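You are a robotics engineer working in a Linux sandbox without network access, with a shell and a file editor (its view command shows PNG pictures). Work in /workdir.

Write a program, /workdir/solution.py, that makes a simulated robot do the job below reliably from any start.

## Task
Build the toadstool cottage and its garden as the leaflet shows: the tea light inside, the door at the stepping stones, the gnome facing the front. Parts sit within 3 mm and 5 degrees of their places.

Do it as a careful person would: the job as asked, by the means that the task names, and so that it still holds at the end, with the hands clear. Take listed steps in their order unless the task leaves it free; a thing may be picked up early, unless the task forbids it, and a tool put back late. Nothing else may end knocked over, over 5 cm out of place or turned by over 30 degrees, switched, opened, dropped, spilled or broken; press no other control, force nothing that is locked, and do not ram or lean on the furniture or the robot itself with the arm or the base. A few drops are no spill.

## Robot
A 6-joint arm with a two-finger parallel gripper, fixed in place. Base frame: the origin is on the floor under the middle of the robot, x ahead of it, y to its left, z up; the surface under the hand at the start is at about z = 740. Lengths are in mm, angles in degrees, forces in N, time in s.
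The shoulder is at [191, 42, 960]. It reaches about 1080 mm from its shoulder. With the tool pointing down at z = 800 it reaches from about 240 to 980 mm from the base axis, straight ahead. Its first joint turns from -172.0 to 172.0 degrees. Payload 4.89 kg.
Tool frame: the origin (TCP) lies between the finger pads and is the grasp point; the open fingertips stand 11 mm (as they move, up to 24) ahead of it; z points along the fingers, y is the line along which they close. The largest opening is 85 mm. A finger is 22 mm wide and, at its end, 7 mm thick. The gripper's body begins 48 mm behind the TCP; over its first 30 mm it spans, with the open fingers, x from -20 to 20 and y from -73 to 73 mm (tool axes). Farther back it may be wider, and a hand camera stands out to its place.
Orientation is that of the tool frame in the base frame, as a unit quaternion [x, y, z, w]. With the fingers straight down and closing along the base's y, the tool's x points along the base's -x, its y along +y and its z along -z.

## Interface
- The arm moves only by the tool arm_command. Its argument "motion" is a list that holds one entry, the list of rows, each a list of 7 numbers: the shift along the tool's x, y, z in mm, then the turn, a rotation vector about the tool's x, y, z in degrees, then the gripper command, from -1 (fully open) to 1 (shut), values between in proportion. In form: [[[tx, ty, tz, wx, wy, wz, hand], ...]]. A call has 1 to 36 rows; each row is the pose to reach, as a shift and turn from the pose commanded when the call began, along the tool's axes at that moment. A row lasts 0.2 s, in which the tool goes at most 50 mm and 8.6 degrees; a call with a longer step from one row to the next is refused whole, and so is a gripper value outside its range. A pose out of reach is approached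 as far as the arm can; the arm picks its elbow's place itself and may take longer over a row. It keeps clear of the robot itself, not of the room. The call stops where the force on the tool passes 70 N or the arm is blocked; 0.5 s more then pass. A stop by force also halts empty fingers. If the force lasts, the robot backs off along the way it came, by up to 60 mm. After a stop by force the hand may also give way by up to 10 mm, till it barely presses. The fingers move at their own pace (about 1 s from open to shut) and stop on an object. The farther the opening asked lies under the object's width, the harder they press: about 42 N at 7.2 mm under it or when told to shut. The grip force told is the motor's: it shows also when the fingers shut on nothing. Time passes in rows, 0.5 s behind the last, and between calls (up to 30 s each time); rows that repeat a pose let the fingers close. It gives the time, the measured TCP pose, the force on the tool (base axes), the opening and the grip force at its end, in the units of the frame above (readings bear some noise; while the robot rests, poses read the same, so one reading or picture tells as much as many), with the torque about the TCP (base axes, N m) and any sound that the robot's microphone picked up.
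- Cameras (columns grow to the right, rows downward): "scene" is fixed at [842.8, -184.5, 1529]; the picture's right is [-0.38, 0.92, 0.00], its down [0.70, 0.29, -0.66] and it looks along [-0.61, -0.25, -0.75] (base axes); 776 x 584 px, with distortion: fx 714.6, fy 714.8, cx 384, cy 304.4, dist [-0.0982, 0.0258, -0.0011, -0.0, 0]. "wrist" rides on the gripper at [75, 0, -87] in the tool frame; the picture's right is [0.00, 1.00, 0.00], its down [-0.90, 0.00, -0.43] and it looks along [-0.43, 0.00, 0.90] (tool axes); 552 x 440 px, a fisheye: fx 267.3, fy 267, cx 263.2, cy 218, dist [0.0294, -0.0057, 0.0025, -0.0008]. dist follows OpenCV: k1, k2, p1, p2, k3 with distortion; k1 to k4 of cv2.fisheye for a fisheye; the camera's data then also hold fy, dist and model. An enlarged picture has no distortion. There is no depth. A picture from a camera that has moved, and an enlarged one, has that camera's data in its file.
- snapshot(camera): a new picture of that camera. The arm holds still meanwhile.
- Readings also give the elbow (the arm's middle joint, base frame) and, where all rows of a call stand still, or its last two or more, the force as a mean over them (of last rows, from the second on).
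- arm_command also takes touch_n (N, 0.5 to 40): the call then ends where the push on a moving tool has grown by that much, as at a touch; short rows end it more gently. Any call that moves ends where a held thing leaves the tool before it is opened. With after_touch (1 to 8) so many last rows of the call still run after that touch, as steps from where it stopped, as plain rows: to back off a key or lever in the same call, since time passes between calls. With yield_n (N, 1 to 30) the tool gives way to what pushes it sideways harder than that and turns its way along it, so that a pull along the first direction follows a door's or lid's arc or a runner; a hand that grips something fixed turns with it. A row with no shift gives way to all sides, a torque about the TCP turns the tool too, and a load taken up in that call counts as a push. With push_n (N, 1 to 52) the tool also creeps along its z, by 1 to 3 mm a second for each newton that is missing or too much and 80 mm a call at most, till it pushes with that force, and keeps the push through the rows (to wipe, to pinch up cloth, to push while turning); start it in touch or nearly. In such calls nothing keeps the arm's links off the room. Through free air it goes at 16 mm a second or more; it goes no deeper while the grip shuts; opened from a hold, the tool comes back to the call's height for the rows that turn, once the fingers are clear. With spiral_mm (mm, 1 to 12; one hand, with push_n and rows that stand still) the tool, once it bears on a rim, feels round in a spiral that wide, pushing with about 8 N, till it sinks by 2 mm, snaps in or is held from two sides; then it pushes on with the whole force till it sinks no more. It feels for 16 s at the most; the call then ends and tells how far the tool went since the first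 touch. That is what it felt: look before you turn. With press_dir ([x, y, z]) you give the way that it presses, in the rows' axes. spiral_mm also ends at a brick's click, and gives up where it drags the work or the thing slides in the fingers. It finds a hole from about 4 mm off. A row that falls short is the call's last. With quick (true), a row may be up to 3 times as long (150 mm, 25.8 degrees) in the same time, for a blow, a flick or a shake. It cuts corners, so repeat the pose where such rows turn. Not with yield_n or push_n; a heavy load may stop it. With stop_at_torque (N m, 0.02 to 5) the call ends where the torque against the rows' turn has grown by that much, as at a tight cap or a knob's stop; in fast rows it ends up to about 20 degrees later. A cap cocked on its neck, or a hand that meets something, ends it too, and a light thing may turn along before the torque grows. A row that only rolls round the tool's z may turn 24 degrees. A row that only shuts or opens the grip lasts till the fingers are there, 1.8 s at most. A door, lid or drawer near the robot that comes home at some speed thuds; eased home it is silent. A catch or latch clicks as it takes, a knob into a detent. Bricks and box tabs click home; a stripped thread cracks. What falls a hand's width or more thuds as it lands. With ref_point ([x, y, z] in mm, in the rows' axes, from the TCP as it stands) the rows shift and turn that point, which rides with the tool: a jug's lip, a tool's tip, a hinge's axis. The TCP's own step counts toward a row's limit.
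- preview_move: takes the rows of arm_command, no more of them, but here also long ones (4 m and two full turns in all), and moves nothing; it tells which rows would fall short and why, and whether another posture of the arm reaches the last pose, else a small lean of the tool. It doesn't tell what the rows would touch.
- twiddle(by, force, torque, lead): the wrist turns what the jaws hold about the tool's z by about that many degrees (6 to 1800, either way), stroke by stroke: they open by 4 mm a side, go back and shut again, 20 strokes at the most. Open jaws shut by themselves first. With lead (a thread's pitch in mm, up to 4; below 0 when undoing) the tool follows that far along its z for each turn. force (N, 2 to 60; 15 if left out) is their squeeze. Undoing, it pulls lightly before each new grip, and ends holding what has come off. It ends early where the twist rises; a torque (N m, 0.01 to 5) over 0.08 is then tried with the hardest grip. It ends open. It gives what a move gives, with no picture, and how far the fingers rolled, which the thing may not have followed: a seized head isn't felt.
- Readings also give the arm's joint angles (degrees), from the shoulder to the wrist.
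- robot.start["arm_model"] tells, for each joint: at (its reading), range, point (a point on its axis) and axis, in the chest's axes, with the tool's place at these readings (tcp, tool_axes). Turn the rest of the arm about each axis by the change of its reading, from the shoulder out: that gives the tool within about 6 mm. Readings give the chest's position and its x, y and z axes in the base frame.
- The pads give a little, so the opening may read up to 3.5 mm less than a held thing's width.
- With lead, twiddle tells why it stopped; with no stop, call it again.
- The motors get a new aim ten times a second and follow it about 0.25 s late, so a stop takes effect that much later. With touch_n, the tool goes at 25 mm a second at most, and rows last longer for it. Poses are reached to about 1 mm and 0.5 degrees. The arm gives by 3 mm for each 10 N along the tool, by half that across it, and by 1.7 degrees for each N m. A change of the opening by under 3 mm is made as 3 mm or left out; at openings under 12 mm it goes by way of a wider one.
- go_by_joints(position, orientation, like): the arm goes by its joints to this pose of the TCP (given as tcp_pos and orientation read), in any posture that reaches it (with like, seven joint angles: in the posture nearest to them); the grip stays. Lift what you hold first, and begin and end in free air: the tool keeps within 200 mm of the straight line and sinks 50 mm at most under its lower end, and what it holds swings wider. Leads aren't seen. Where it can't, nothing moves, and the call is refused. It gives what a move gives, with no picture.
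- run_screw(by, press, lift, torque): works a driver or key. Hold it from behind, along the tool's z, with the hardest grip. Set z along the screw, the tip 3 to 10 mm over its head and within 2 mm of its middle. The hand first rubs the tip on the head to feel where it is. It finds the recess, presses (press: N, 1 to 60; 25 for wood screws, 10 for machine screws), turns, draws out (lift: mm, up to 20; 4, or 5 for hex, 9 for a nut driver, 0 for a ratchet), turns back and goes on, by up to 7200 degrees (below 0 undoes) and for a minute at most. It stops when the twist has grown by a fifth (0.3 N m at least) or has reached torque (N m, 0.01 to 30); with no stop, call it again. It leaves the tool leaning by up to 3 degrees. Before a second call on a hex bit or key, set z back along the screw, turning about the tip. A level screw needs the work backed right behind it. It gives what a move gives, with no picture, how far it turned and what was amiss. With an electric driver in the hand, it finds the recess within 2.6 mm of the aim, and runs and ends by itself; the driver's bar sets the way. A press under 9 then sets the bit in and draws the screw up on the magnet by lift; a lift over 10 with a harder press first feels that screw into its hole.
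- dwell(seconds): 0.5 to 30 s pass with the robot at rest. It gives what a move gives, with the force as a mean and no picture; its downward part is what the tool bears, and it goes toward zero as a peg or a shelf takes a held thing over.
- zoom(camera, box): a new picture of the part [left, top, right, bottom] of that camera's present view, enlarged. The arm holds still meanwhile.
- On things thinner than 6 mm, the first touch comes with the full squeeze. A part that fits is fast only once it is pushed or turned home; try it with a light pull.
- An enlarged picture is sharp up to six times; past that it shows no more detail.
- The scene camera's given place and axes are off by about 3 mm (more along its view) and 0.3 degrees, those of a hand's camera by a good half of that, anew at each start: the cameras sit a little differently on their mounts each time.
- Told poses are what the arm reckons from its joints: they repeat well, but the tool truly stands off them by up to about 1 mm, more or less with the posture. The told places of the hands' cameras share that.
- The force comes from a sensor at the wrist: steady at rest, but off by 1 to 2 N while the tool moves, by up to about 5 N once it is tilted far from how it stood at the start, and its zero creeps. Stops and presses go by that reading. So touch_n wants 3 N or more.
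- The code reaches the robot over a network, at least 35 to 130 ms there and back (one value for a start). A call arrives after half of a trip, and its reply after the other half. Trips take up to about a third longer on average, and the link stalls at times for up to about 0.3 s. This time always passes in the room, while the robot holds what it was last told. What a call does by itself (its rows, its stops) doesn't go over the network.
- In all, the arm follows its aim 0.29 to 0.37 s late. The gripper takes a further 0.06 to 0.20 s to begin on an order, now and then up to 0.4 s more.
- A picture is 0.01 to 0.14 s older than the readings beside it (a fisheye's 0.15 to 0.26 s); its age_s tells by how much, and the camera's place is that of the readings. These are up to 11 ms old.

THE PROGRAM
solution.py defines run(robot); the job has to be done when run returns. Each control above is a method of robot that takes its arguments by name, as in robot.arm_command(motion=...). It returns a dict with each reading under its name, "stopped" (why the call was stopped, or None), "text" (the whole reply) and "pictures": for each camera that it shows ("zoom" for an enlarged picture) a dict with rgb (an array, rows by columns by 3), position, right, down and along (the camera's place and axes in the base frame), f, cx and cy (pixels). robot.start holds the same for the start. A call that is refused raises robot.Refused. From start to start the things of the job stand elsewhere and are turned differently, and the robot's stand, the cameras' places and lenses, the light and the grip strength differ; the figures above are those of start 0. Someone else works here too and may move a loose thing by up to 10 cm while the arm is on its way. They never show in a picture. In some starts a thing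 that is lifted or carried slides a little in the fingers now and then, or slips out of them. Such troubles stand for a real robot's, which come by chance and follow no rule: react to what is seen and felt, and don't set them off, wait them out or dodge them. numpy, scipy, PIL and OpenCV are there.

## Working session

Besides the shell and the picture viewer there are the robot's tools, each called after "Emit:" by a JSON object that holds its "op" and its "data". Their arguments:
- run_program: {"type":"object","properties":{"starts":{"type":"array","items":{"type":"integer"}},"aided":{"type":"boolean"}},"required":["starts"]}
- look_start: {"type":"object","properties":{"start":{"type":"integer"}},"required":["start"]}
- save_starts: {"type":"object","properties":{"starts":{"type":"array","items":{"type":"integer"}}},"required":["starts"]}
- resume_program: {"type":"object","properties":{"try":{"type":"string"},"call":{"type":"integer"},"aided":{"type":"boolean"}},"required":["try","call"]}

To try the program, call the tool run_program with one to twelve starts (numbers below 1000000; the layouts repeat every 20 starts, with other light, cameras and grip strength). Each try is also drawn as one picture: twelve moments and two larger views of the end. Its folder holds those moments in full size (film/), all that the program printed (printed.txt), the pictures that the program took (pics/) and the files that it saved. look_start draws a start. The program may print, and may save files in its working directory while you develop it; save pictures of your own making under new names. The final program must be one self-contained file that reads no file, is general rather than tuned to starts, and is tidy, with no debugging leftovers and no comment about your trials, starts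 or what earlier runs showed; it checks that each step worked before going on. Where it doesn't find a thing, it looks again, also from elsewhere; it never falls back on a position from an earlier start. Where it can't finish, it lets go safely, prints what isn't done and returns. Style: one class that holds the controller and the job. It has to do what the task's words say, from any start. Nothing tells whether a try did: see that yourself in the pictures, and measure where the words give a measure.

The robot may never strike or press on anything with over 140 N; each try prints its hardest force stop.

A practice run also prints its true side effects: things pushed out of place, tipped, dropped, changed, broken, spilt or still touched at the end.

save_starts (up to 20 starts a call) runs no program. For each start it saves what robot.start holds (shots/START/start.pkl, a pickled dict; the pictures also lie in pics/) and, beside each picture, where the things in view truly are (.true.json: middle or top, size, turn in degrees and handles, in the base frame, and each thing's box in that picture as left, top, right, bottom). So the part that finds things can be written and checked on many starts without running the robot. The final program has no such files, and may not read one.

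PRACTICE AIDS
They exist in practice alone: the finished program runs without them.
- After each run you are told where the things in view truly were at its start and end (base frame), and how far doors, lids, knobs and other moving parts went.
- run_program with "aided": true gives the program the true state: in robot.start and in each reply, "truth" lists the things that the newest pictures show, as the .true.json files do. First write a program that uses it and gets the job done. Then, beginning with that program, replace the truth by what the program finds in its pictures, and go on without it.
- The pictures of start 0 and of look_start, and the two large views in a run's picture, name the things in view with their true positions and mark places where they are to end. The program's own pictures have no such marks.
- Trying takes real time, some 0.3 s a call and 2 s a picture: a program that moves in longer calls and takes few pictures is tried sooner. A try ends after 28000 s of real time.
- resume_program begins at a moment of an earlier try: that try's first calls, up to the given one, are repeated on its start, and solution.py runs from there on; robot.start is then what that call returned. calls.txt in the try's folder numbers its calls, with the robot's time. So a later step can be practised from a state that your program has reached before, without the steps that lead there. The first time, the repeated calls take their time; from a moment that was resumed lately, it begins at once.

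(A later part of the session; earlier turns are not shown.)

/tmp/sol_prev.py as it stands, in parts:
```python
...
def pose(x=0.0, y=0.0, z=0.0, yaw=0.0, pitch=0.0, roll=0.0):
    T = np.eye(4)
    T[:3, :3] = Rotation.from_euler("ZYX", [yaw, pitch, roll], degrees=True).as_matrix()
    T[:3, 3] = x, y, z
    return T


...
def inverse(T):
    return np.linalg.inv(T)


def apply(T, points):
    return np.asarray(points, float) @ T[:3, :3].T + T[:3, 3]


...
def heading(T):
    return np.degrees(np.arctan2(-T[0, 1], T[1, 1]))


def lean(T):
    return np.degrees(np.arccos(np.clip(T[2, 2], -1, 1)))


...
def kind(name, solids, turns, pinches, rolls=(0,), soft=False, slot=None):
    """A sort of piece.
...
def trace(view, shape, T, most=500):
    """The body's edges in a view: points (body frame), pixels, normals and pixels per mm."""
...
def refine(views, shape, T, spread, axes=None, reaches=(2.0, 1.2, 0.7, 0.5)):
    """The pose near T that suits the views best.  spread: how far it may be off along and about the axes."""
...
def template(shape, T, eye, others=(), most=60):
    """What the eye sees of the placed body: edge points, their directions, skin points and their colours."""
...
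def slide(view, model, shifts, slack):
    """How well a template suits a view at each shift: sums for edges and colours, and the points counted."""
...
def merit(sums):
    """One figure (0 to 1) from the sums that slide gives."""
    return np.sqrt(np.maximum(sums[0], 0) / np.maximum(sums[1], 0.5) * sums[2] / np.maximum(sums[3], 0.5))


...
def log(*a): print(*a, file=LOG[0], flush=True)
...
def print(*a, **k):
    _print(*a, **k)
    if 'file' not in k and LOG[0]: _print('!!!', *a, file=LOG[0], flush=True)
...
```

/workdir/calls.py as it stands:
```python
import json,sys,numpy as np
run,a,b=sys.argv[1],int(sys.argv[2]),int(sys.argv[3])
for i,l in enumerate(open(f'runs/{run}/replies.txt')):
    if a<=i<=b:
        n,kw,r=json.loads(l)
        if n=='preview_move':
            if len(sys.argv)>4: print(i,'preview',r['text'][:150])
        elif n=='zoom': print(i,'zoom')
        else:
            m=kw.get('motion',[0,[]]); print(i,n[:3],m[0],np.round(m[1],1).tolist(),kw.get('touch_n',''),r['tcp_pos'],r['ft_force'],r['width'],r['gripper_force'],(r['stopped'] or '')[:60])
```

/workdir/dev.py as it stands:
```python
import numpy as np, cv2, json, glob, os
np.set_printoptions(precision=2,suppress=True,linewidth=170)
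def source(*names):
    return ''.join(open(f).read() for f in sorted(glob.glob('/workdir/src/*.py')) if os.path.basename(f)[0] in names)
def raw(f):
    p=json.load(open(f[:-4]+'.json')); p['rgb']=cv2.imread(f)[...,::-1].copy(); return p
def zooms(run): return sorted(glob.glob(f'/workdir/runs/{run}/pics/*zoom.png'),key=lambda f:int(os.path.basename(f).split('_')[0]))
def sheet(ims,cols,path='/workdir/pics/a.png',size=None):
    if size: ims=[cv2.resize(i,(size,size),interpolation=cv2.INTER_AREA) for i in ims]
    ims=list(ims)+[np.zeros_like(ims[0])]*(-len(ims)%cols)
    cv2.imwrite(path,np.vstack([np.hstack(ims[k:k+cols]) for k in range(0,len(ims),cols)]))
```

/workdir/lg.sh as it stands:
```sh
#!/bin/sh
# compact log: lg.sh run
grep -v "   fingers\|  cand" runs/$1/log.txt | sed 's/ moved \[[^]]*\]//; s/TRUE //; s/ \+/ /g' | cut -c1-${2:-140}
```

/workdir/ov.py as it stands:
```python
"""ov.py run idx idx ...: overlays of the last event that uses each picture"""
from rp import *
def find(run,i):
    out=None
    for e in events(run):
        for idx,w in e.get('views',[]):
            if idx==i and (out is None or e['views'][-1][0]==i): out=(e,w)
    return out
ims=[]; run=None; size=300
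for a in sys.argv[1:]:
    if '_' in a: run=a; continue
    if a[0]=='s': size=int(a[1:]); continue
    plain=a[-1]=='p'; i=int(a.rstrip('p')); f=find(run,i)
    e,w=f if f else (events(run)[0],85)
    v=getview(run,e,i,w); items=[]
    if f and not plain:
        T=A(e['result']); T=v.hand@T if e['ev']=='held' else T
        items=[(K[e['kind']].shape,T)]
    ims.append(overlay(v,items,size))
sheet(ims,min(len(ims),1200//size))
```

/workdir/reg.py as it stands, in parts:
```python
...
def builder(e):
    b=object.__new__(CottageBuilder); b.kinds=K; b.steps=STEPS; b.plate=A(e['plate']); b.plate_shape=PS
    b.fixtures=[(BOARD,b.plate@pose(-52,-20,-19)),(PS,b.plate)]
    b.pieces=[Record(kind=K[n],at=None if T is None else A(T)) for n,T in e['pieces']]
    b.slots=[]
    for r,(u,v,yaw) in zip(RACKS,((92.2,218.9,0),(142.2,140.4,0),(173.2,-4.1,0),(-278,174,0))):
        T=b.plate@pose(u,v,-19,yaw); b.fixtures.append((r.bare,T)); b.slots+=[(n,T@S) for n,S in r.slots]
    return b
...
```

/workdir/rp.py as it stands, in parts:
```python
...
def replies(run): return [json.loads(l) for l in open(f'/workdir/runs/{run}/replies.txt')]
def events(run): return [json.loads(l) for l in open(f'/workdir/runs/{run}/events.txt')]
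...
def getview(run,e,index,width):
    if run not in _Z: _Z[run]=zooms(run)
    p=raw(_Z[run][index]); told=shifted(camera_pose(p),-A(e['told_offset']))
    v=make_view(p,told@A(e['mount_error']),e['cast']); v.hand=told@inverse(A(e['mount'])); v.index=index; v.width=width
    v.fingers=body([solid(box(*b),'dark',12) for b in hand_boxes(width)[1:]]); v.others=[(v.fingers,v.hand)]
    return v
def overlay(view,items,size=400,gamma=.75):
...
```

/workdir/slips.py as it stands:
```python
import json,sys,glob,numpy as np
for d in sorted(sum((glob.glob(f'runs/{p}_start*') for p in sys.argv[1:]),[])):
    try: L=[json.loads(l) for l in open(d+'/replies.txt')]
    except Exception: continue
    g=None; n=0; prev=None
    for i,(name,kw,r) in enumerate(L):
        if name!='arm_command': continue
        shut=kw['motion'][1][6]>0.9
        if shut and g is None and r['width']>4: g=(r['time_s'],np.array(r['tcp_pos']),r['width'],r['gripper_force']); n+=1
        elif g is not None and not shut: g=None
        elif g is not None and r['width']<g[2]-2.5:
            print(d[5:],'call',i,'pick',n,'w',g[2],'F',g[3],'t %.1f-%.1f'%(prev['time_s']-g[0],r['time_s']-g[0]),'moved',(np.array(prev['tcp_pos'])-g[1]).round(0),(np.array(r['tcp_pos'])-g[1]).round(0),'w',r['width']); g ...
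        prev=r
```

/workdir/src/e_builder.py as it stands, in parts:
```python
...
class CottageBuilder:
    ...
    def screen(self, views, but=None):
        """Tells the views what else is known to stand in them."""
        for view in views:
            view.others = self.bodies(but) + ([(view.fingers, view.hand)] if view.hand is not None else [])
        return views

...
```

View /workdir/pics/a.png

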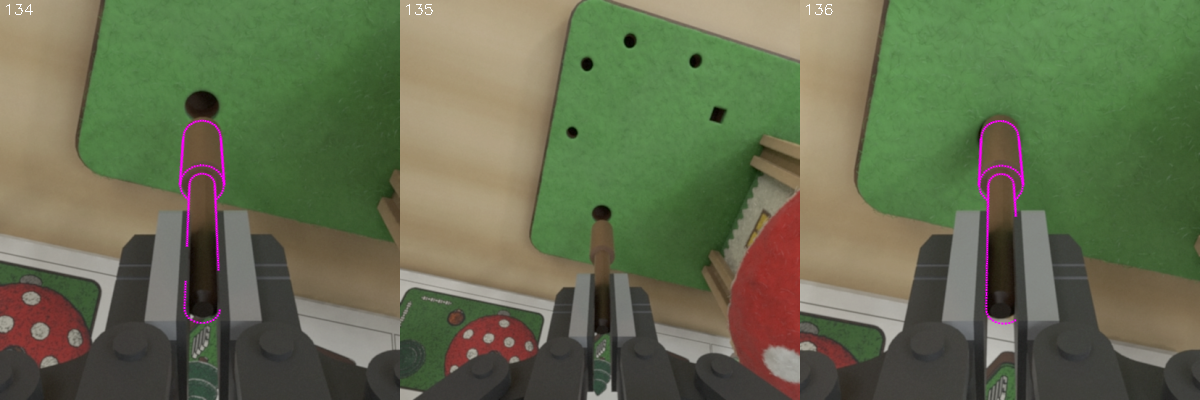

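```bash
cd /workdir && cat > st.py <<'E'
import sys,glob,re,collections
T=collections.defaultdict(list); H=collections.defaultdict(list)
for d in sorted(sum((glob.glob(f'runs/{p}_start*') for p in sys.argv[1:]),[])):
    try: L=open(d+'/log.txt').read().splitlines()
    except Exception: continue
    step=None; stops=[]
    for l in L:
        if 'STEP' in l: step=re.search(r'STEP (.*) cpu',l).group(1)
        if 'hover' in l: stops=[]
        m=re.search(r'stop (\d+) ',l)
        if m: stops.append(m.group(1))
        m=re.search(r'(seated|NOT IN) tries (\d+)',l)
        if m: T[step].append(m.group(2)+('!' if m.group(1)!='seated' else '')+('' if len(stops)<2 or m.group(2)!='1' else "'"*(len(stops)-1)))
for k,v in T.items(): print(k,' '.join(v))
E
python3 st.py 020; grep -h "plate moved" runs/020_*/log.txt | wc -l;  grep "plate moved" runs/020_*/log.txt | sed 's/runs.020_//; s/.log.txt//' | awk '{print $1,$2,$6,$7,$8}' | tr '\n' ';' | cut -c1-1800
```

```text
post 1 1 3 1 1 1 1' 1 1 1 1 1 1 1 1 1 1 1 1 1 1 1 1 1 1 1 1 1
tea light 1 1 1 1 1 1 1
window wall 1 1 1 1 1 1 1 1 1 1 1 1 1 1 1 1 2 3 1
door wall 1 1 1 1 1 1
ceiling frame 1 1 1 1 1 1
roof 1 1 1 1 1 1
smoke puff 4 1 1 3 1 1
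fir trunk 37! 2 1 1 1 1 2 1
large fir tier 1 1 1 1 1 1
middle fir tier 1 1 1 1 1 1
top fir tier 1 1 1 1 1 1
fence 1 1 1 1 1' 1 1 1 1 1' 1 1
gnome 2 1 1 1 37! 1 1' 1 1 1
31
start1: 443 [-0.57 -0.31] (371.3;start1: 503 [0.82 0.58] (372.2;start1: 563 [-0.3 -0.27] (371.8;start1:1402 1899 0.47] (372.2 -664.8;start10:1013 1130 0.13] (272.5 -614.3;start10:1133 1284 0.13] (272.3 -614.3;start10:1259 1440 0.15 -0.15] (272.5;start10:1384 1611 0.17] (272.4 -614.2;start2: 243 [-0.1 0.48] (321.6;start2: 366 [0.14 0.23] (321.8;start2: 602 [-0.04 -0.24] (321.7;start2: 657 [0.44 0.61] (322.1;start2: 895 [-0.54 -0.45] (321.5;start2:1250 1554 0.56 -0.7 ];start2:1373 1733 0.93] (321.6 -715.1;start5: 359 [0.35 0.13] (372.6;start5:1083 1482 -0.1 ] (372.5;start5:1142 1562 -0.29] (372.1 -664.9;start5:1211 1678 0.62] (372.1 -664.3;start6: 655 [-0.1 -0.02] (372.1;start6: 714 [-0.12 -0.67] (372.0;start6: 969 [-0.12 0.51] (371.9;start6:1031 1379 0.52] (371.9 -614.2;start6:1219 1650 0.09 -0.3 ];start6:1617 2226 0.16] (374.0 -618.5;start6:1761 2453 -0.59] (373.7 -619.2;start7: 126 [-0.66 0.3 ];start7: 418 [-0.53 -0.18] (370.8;start8: 682 [0.51 0.31] (372.6;start8:1102 1460 0.02] (372.3 -663.9;start8:1165 1541 0.13] (371.9 -664.0;
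```

```bash
cd /workdir && ./lg.sh 020_start6 150 | sed -n '/STEP gnome/,$p' | grep -v "fit gnome \[[0-9]*\] \|fit gnome \[[0-9]*, [0-9]*\] " | awk '/stop|SLID/{n++; if(n>16 && n%12) next} {print}' | head -60
```

```text
1177 1574 STEP gnome cpu 214
1195 1596 fit gnome [180, 181, 182] (436.2 -428.6 746.5|-170.8 0.0 0.0) 0.66 
1197 1596 plan 16.9s cost 6.4 grip (-2.5 4.4 41.9|120.0 15.0 0.0) 38 hand (293.2 -560.0 795.4|120.2 15.0 0.0)
1202 1619 fit gnome [180, 181, 182, 183] (436.2 -428.5 746.5|-170.8 0.0 0.0) 0.65 
1218 1650 hover [185] 12.8 (-0.0 0.0 0.0|0.0 0.0 -0.0) 
1219 1650 plate (371.9 -614.6 765.5|0.1 0.0 0.0)
1226 1666 stop 4 to z 792.8 at [293.1, -560.6, 795.6] [-0.1, 0.1, 0.1] 13.2 
1228 1667 SLID [184, 187] (-7.1 12.5 7.5|1.0 8.3 14.9)
1235 1678 stop 4 to z 786.5 at [296.6, -564.0, 805.1] [-0.5, 0.6, 0.0] 13.2 
1237 1679 SLID [184, 188] (0.3 -0.5 1.9|0.0 0.0 -0.0)
1240 1685 stop 4 to z 790.9 at [293.1, -559.1, 807.4] [-0.4, -0.4, 0.0] 13.2 
1242 1686 SLID [184, 189] (-0.0 -0.0 -0.8|0.0 0.0 -0.0)
1249 1698 stop 4 to z 793.6 at [293.5, -559.8, 807.7] [0.2, 0.1, 0.9] 13.2 
1250 1700 stop 8 to z 793.6 at [293.5, -559.8, 807.7] [0.1, 0.4, 1.1] 13.2 
1255 1707 stop 4 to z 793.2 at [292.8, -560.4, 807.5] [-0.3, 0.1, -0.6] 13.2 
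1256 1709 stop 8 to z 793.2 at [292.8, -560.4, 807.5] [-0.1, 0.3, -0.6] 13.2 
1265 1720 stop 4 to z 793.2 at [292.4, -561.6, 807.6] [0.0, 0.0, 0.0] 13.2 
1266 1722 stop 8 to z 793.2 at [292.3, -561.5, 807.6] [0.4, 0.5, 0.6] 13.2 
1268 1723 SLID [184, 192] (0.0 0.0 1.6|0.0 0.0 -0.0)
1275 1734 stop 4 to z 791.2 at [293.1, -560.7, 807.5] [0.4, -0.1, -0.2] 13.2 
1277 1735 SLID [184, 193] (0.0 0.0 1.2|0.0 0.0 -0.0)
1284 1745 stop 4 to z 791.6 at [295.2, -559.9, 807.4] [-0.1, -0.1, 0.2] 13.2 
1315 1786 SLID [184, 197] (0.0 0.0 2.2|0.0 0.0 -0.0)
1363 1852 SLID [184, 202] (0.0 0.0 0.8|0.0 0.0 -0.0)
1410 1916 stop 4 to z 793.8 at [293.7, -561.8, 807.3] [0.2, -0.1, 0.7] 12.8 
1452 1973 stop 4 to z 793.8 at [292.4, -563.0, 807.4] [0.6, 0.7, 0.8] 12.8 
1488 2022 stop 4 to z 793.2 at [292.2, -563.2, 807.6] [0.1, 0.2, 0.2] 12.8 
1523 2070 SLID [184, 222] (-0.0 -0.0 -2.0|0.0 0.0 -0.0)
1534 2086 NOT IN tries 37 (-1.6 -1.1 11.7|-0.1 -0.1 0.1)
!!! Trying again: the gnome does not go in.
1542 2100 hover [224] 12.8 (-0.0 0.0 0.0|0.0 0.0 -0.0) 
1551 2115 seated tries 1 (0.4 -0.7 0.0|-0.1 -0.3 0.1)
1570 2134 plate again (374.0 -618.8 765.5|0.4 0.0 0.0)
1588 2168 fit gnome [229, 230, 231] (436.0 -428.1 746.5|-154.5 0.0 0.0) 0.66 
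1590 2168 plan 15.0s cost 7.0 grip (-2.9 5.1 44.8|120.0 15.0 0.0) 38 hand (294.7 -564.3 798.3|120.4 15.0 0.0)
1596 2191 fit gnome [229, 230, 231, 232] (435.9 -428.1 746.5|-153.9 0.0 0.0) 0.67 
1616 2226 hover [234] 13.2 (-0.0 0.0 0.0|-0.0 0.0 0.0) 
1617 2226 plate (374.0 -618.5 765.5|0.5 0.0 0.0)
1627 2245 seated tries 1 (0.3 -0.1 0.8|-0.0 0.2 0.1)
1650 2277 fit gnome [237, 238, 239] (297.7 -569.8 753.5|-3.6 0.0 0.0) 0.65 
!!! Trying again: the gnome does not sit right.
1666 2294 plate again (373.8 -619.0 765.5|0.4 0.0 0.0)
1679 2314 plan 8.3s NONE
1681 2314 plan 7.8s cost 2.2 grip (1.1 -4.1 39.0|105.0 -15.0 0.0) 38 hand (588.0 -400.3 788.5|75.2 -15.0 -0.0)
1687 2338 fit gnome [243, 244, 245] (297.5 -570.2 753.5|-155.6 0.0 0.0) 0.64 
1707 2370 hover [247] 12.8 (0.0 -0.0 0.0|0.0 0.0 0.0) 
1716 2385 seated tries 1 (0.5 -0.3 1.0|-0.0 0.3 0.1)
1737 2410 fit gnome [249, 250, 251] (589.8 -396.3 749.5|121.1 0.0 0.0) 0.60 
1739 2410 plan 8.7s cost 3.7 grip (-3.0 3.0 39.0|135.0 15.0 0.0) 38 hand (294.4 -566.5 792.5|135.4 15.0 0.0)
1745 2426 fit gnome [249, 250, 251, 252] (589.7 -396.4 749.5|120.9 0.0 0.0) 0.61 
1760 2453 hover [254] 12.8 (-0.0 0.0 0.0|0.0 0.0 -0.0) 
1761 2453 plate (373.7 -619.2 765.5|0.7 0.0 0.0)
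1772 2474 seated tries 1 (-0.1 -0.2 -0.3|-0.0 0.2 -0.1)
1795 2505 fit gnome [257, 258, 259] (296.4 -569.5 753.5|-0.9 0.0 0.0) 0.61 
!!! The cottage and its garden are built.
```

```bash
cd /workdir && ./lg.sh 020_start6 150 | grep "fit gnome \[2[34]" ; python3 ov.py 020_start6 s300 237 238 239 187 243 244 245 184p >/dev/null
```

```text
1636 2259 fit gnome [237] (297.5 -570.0 753.5|-3.7 0.0 0.0) 0.63 
1642 2265 fit gnome [237, 238] (297.6 -570.2 753.5|-3.0 0.0 0.0) 0.66 
1650 2277 fit gnome [237, 238, 239] (297.7 -569.8 753.5|-3.6 0.0 0.0) 0.65 
1672 2304 fit gnome [243] (297.6 -570.1 753.5|-3.2 0.0 0.0) 0.69 
1679 2314 fit gnome [243, 244] (297.5 -570.2 753.5|-155.3 0.0 0.0) 0.69 
1687 2338 fit gnome [243, 244, 245] (297.5 -570.2 753.5|-155.6 0.0 0.0) 0.64 
1724 2395 fit gnome [249] (589.3 -396.0 749.5|122.7 0.0 0.0) 0.60 
1730 2401 fit gnome [249, 250] (589.5 -396.1 749.5|122.1 0.0 0.0) 0.60 
1737 2410 fit gnome [249, 250, 251] (589.8 -396.3 749.5|121.1 0.0 0.0) 0.60 
1745 2426 fit gnome [249, 250, 251, 252] (589.7 -396.4 749.5|120.9 0.0 0.0) 0.61 
```

View /workdir/pics/a.png

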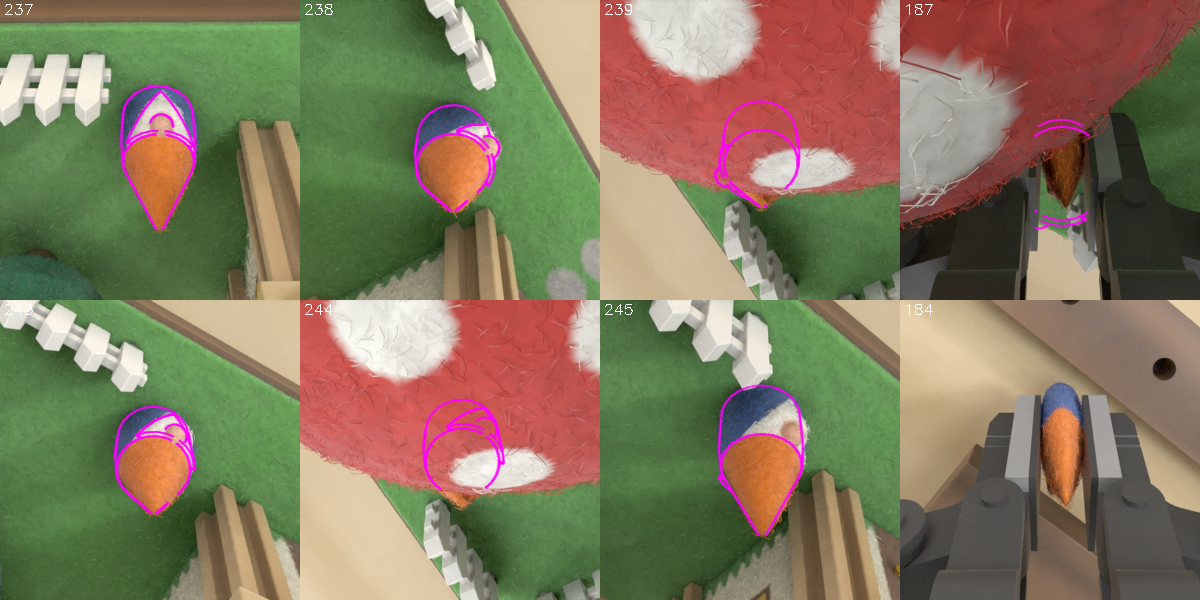

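```bash
cd /workdir && cat rp.py reg.py | head -90; python3 - <<'E'
import json,glob
for d in sorted(glob.glob('runs/020_start*')):
    try: L=[json.loads(l) for l in open(d+'/replies.txt')]
    except Exception: continue
    z=-1; out=[]
    for n,kw,r in L:
        if n=='zoom':
            z+=1
            for t in r.get('truth',[]):
                if 'gnome' in t['name']: out.append((z,t['yaw'],t['centre'][0]))
    o=[out[0]]+[b for a,b in zip(out,out[1:]) if a[1:]!=b[1:]] if out else []
    print(d,len(out),o)
E
```

```text
from dev import *
exec(source('a','b','c','d'))
import sys,re
def replies(run): return [json.loads(l) for l in open(f'/workdir/runs/{run}/replies.txt')]
def events(run): return [json.loads(l) for l in open(f'/workdir/runs/{run}/events.txt')]
K=make_kinds(); A=np.array
def fmt(T):
    import warnings; warnings.filterwarnings('ignore','Gimbal')
    y, p, r = Rotation.from_matrix(T[:3, :3]).as_euler('ZYX', degrees=True)
    return '(%.1f %.1f %.1f|%.1f %.1f %.1f)' % (*T[:3, 3], y, p, r)
def vec(T): return np.r_[T[:3,3],Rotation.from_matrix(T[:3,:3]).as_rotvec(degrees=True)]
_Z={}
def getview(run,e,index,width):
    if run not in _Z: _Z[run]=zooms(run)
    p=raw(_Z[run][index]); told=shifted(camera_pose(p),-A(e['told_offset']))
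    v=make_view(p,told@A(e['mount_error']),e['cast']); v.hand=told@inverse(A(e['mount'])); v.index=index; v.width=width
    v.fingers=body([solid(box(*b),'dark',12) for b in hand_boxes(width)[1:]]); v.others=[(v.fingers,v.hand)]
    return v
def overlay(view,items,size=400,gamma=.75):
    zoom=size/view.rgb.shape[0]
    im=(255*(view.rgb/255)**gamma).astype(np.uint8)[...,::-1].copy()
    im=cv2.resize(im,(size,size),interpolation=cv2.INTER_AREA)
    for (sh,T),c in zip(items,((255,0,255),(255,255,0),(0,255,255))):
        for p in trace(view,sh,T,3000).pixels: cv2.circle(im,(int(round(((p[0]+.5)*zoom-.5)*8)),int(round(((p[1]+.5)*zoom-.5)*8))),4,c,-1,cv2.LINE_AA,3)
    cv2.putText(im,str(getattr(view,'index','')),(3,14),0,.5,(255,255,255),1)
    return im
"""reg.py kindfilter runs...: re-run logged 'fit' events with the present source; errors against truth"""
from rp import *
exec(source('e'))
import warnings; warnings.filterwarnings('ignore')
PS=body(plate_solids()); BOARD=make_board(); STEPS=make_steps(); RACKS=make_racks(K)
def builder(e):
    b=object.__new__(CottageBuilder); b.kinds=K; b.steps=STEPS; b.plate=A(e['plate']); b.plate_shape=PS
    b.fixtures=[(BOARD,b.plate@pose(-52,-20,-19)),(PS,b.plate)]
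    b.pieces=[Record(kind=K[n],at=None if T is None else A(T)) for n,T in e['pieces']]
    b.slots=[]
    for r,(u,v,yaw) in zip(RACKS,((92.2,218.9,0),(142.2,140.4,0),(173.2,-4.1,0),(-278,174,0))):
        T=b.plate@pose(u,v,-19,yaw); b.fixtures.append((r.bare,T)); b.slots+=[(n,T@S) for n,S in r.slots]
    return b
def truth_of(zt,idx,name,T):
    c=apply(T,K[name].shape.middle)
    L=[t for t in zt[idx] or [] if all(w in t['name'] for w in name.split()) and 'centre' in t]
    return min(L,key=lambda t:np.linalg.norm(t['centre']-c)) if L else None
if __name__=='__main__':
    stats={}
    for run in sys.argv[2:]:
        zt=[r.get('truth') for n,k,r in replies(run) if n=='zoom']
        for e in events(run):
            if e['ev']!='fit' or not re.search(sys.argv[1],e['kind']): continue
            b=builder(e); T0=A(e['start']); name=e['kind']
            near=[p for p in b.pieces if p.kind.name==name]
            piece=min(near,key=lambda p:30 if p.at is None else distance(p.at,T0))
            vs=[getview(run,e,i,w) for i,w in e['views']]
            t=truth_of(zt,e['views'][-1][0],name,T0)
            if t and e['reach']==0 and lean(T0)<10 and np.linalg.norm(t['centre']-apply(T0,K[name].shape.middle))<8: T0=pose(*T0[:2,3],t['foot_top_z'][0]-.3,heading(T0))
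            T,m=b.fit(piece,vs,T0,e['reach'])
            d=t['centre']-apply(T,K[name].shape.middle) if t else np.zeros(3)
            placed=distance(T0,b.plate@pose(-60,0,30))<135 and T0[2,3]>b.plate[2,3]-15
            if np.linalg.norm(d)<20: stats.setdefault((name,placed,len(vs)),[]).append((m,*d,lean(T)))
            if np.abs(d).max()>2 or m<.5 or lean(T)>2: print('  ',run,name,[i for i,w in e['views']],fmt(T),'%.2f (was %.2f)'%(m,e['merit']),d.round(1))
    for k,v in sorted(stats.items()):
        v=A(v); print(k,len(v),'merit min %.2f med %.2f'%(v[:,0].min(),np.median(v[:,0])),'d',np.median(v[:,1:4],0).round(1),v[:,1:4].std(0).round(1))
runs/020_start0 0 []
runs/020_start1 0 []
runs/020_start10 0 []
runs/020_start2 0 []
runs/020_start4 0 []
runs/020_start5 0 []
runs/020_start6 0 []
runs/020_start7 0 []
runs/020_start8 0 []
runs/020_start9 0 []
```

```bash
cd /workdir && cat > gy.py <<'E'
from reg import *
TRUE={'020_start1':-1,'020_start2':2,'020_start5':4,'020_start6':0,'020_start8':-2,'020_start10':0}
ims=[]
for run,t in TRUE.items():
    e=[e for e in events(run) if e['ev']=='fit'][-1]; b=builder(e); T=A(e['result']); piece=b.pieces[-1]
    vs=b.screen([getview(run,e,i,w) for i,w in e['views']],piece); sh=piece.kind.shape
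    out=[]
    for v in vs:
        U=refine([v],sh,T,(1.5,1.5,0,0,0,8),reaches=(2,1.2,.6,.5))
        eye=apply(inverse(T),v.camera[:3,3]); 
        out.append('az %4.0f el %2.0f n %3d: %5.1f'%(np.degrees(np.arctan2(-eye[0],eye[1])),np.degrees(np.arctan2(eye[2]-25,np.hypot(*eye[:2]))),len(trace(v,sh,U,9999).points),heading(U)-t))
        ims.append(overlay(v,[],200))
    print(run,t,'joint err %.1f'%(heading(T)-t),' | '.join(out))
sheet(ims,6)
E
python3 gy.py
```

```text
020_start1 -1 joint err -1.8 az   32 el 66 n 501:  -0.1 | az -117 el 66 n  98:   2.9
020_start2 2 joint err -2.6 az   29 el 67 n 485:  -0.3 | az -119 el 67 n 116:  -1.9
020_start5 4 joint err -0.5 az   -3 el 50 n 493:   1.0 | az   56 el 67 n 397:   1.5 | az -122 el 67 n  95:  -2.9
020_start6 0 joint err -0.9 az    1 el 49 n 494:   0.4 | az   61 el 66 n 448:   0.9 | az -117 el 66 n  87:  -2.8
020_start8 -2 joint err -1.0 az    3 el 50 n 497:   0.2 | az   62 el 67 n 430:   0.2 | az -116 el 67 n  51:  -5.8
020_start10 0 joint err -1.3 az   32 el 66 n 496:  -0.6 | az -117 el 67 n  47:  -5.6
```

View /workdir/pics/a.png

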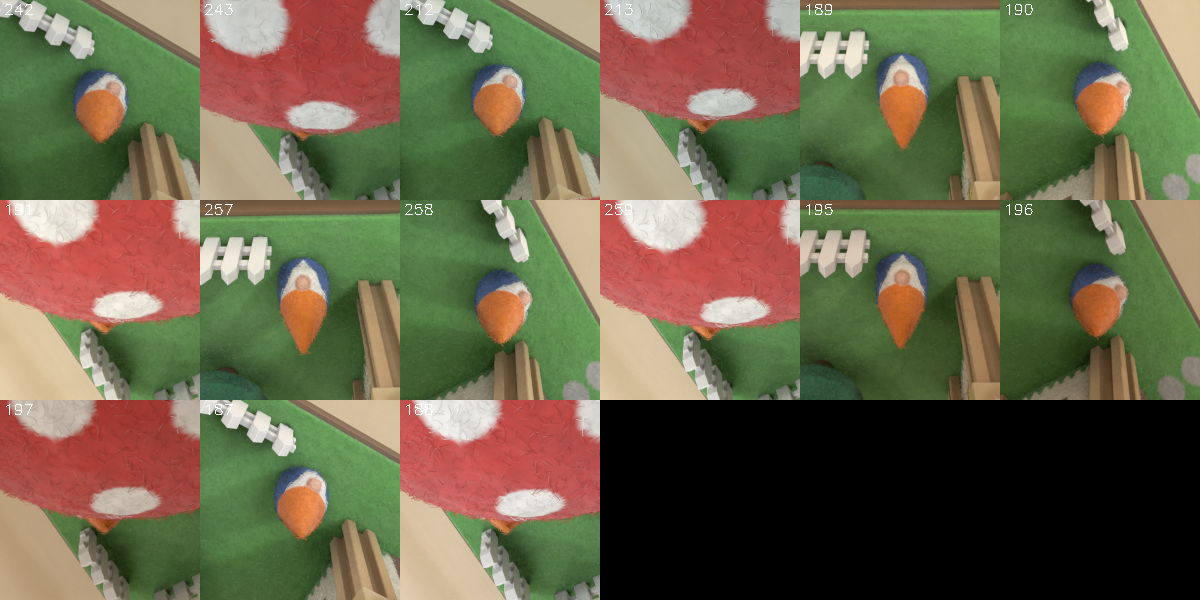

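```bash
cd /workdir
cat > gy2.py <<'E'
from reg import *
res=[]
for run in ('020_start1','020_start2','020_start5','020_start6','020_start8','020_start10','019_start4','019_start6','019_start11'):
    E=[e for e in events(run) if e['ev']=='fit' and e['kind']=='gnome']
    for k,e in enumerate(E):
        if len(e['views'])!=1 or lean(A(e['result']))>5: continue
        j=k
        while j+1<len(E) and E[j+1]['views'][0]==e['views'][0]: j+=1
        ref=A(E[j]['result']); b=builder(e); piece=b.pieces[-1]; sh=piece.kind.shape
        vs=b.screen([getview(run,E[j],i,w) for i,w in E[j]['views']],piece)
        yaws=np.arange(-180,180,15)
        S=np.array([[slide(v,template(sh,ref@pose(yaw=a),v.camera[:3,3],v.others,250),np.zeros((1,3)),.5)[:,0] for a in yaws] for v in vs])
        out=[]
        for n in range(1,len(vs)+1):
            s=S[:n].sum(0).T; m=merit(s); c=s[2]/np.maximum(s[3],.5)
            out.append('%d: %4d %4d %4d'%(n,yaws[m.argmax()],yaws[c.argmax()],yaws[(m*c**2).argmax()]))
        print(run[4:],e['views'][0][0],'%.0f'%heading(ref),' | '.join(out))
E
python3 gy2.py
```

```text
start1 233 1 1:    0    0    0 | 2:    0    0    0 | 3:    0    0    0 | 4:    0    0    0
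start1 242 -3 1: -150    0    0 | 2: -150    0    0
start2 195 2 1:    0    0    0 | 2:    0    0    0 | 3:    0    0    0 | 4:    0    0    0
start2 204 0 1:    0  -15    0 | 2:    0    0    0 | 3:    0    0    0 | 4:    0    0    0
start2 212 -1 1:    0    0    0 | 2: -150    0    0
start5 181 -158 1:  -30   45  -30 | 2:    0    0    0 | 3:    0    0    0 | 4:    0    0    0
start5 189 3 1:    0    0    0 | 2:    0    0    0 | 3:    0    0    0
start6 180 -171 1:  105  -15  105 | 2:   15  -15  -15 | 3:    0  -15  -15 | 4:    0  -15    0
start6 229 -154 1:  -15   75  -15 | 2:  -60  -60  -60 | 3:    0    0    0 | 4:    0    0    0
start6 237 -4 1:    0    0    0 | 2:    0    0    0 | 3:    0    0    0
start6 243 -156 1:    0  150  150 | 2:    0  150  150 | 3:    0  150  150
start6 249 121 1:    0    0    0 | 2:    0    0    0 | 3:    0    0    0 | 4:    0    0    0
start6 257 -1 1:    0    0    0 | 2:    0    0    0 | 3:    0    0    0
start8 182 2 1:    0    0    0 | 2:    0    0    0 | 3:    0    0    0 | 4:    0    0    0
start8 190 -5 1:    0    0    0 | 2:    0    0    0
start8 195 -3 1:    0    0    0 | 2:    0    0    0 | 3:    0    0    0
start10 179 1 1:    0    0    0 | 2:    0    0    0 | 3:    0    0    0 | 4:    0    0    0
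start10 187 -1 1:    0    0    0 | 2: -135    0    0
start4 24 -175 1:    0    0    0 | 2:    0    0    0 | 3:    0    0    0 | 4:    0    0    0
start4 31 -25 1:   30   30   30 | 2:    0  -30    0 | 3:    0    0    0 | 4:    0    0    0
start4 39 1 1:    0    0    0 | 2:    0    0    0
start4 41 0 1:    0    0    0 | 2:    0    0    0 | 3:    0    0    0
start4 47 89 1:    0    0    0 | 2:    0    0    0 | 3:    0    0    0 | 4:    0    0    0
start4 55 0 1:    0    0    0 | 2:    0    0    0 | 3:    0    0    0
start4 58 0 1:    0    0    0 | 2:    0    0    0 | 3:    0    0    0
start4 64 179 1:    0    0    0 | 2:    0    0    0 | 3:    0    0    0 | 4:    0    0    0
start4 80 -60 1:    0    0    0 | 2:    0    0    0 | 3:    0    0    0 | 4:    0    0    0
start4 88 2 1:    0    0    0 | 2:    0    0    0
start6 24 -170 1:   45   60   60 | 2:    0    0    0 | 3:    0    0    0 | 4:    0    0    0
start6 31 -30 1:  -60  -60  -60 | 2:    0    0    0 | 3:    0    0    0 | 4:    0    0    0
start6 39 3 1:    0    0    0 | 2:    0    0    0
start6 41 2 1:   60   60   60 | 2:    0    0    0 | 3:    0    0    0 | 4:    0    0    0
start6 48 87 1:    0    0    0 | 2:    0    0    0 | 3:    0    0    0 | 4:    0    0    0
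start6 56 7 1:    0    0    0 | 2:    0    0    0 | 3:    0    0    0
start6 62 6 1:    0    0    0 | 2:    0    0    0 | 3:    0    0    0
start6 69 -1 1:    0    0    0 | 2:    0    0    0
start6 71 -2 1:    0    0    0 | 2:    0    0    0 | 3:    0    0    0 | 4:    0    0    0
start6 78 -179 1:   75  120  120 | 2:    0    0    0 | 3:    0    0    0 | 4:    0    0    0
start6 86 -1 1:   60   60   60 | 2:    0    0    0 | 3:    0    0    0
start11 31 157 1:  120    0    0 | 2:    0    0    0 | 3:    0    0    0 | 4:    0    0    0
start11 39 -0 1:   60   60   60 | 2:    0    0    0 | 3:    0    0    0
start11 42 0 1:    0    0    0 | 2:    0    0    0 | 3:    0    0    0
start11 48 89 1:    0    0    0 | 2:    0    0    0 | 3:    0    0    0 | 4:    0    0    0
start11 56 -0 1:    0   15    0 | 2:    0    0    0 | 3:    0    0    0
start11 59 2 1:    0    0    0 | 2:    0    0    0 | 3:    0    0    0
start11 65 -177 1:   75   75   75 | 2:    0   15   15 | 3:    0    0    0 | 4:    0    0    0
start11 73 -5 1:    0    0    0 | 2:    0    0    0 | 3:    0    0    0
start11 79 -4 1:    0    0    0 | 2:    0    0    0 | 3:    0    0    0 | 4:    0    0    0
start11 87 -0 1: -150    0    0 | 2:    0    0    0
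```

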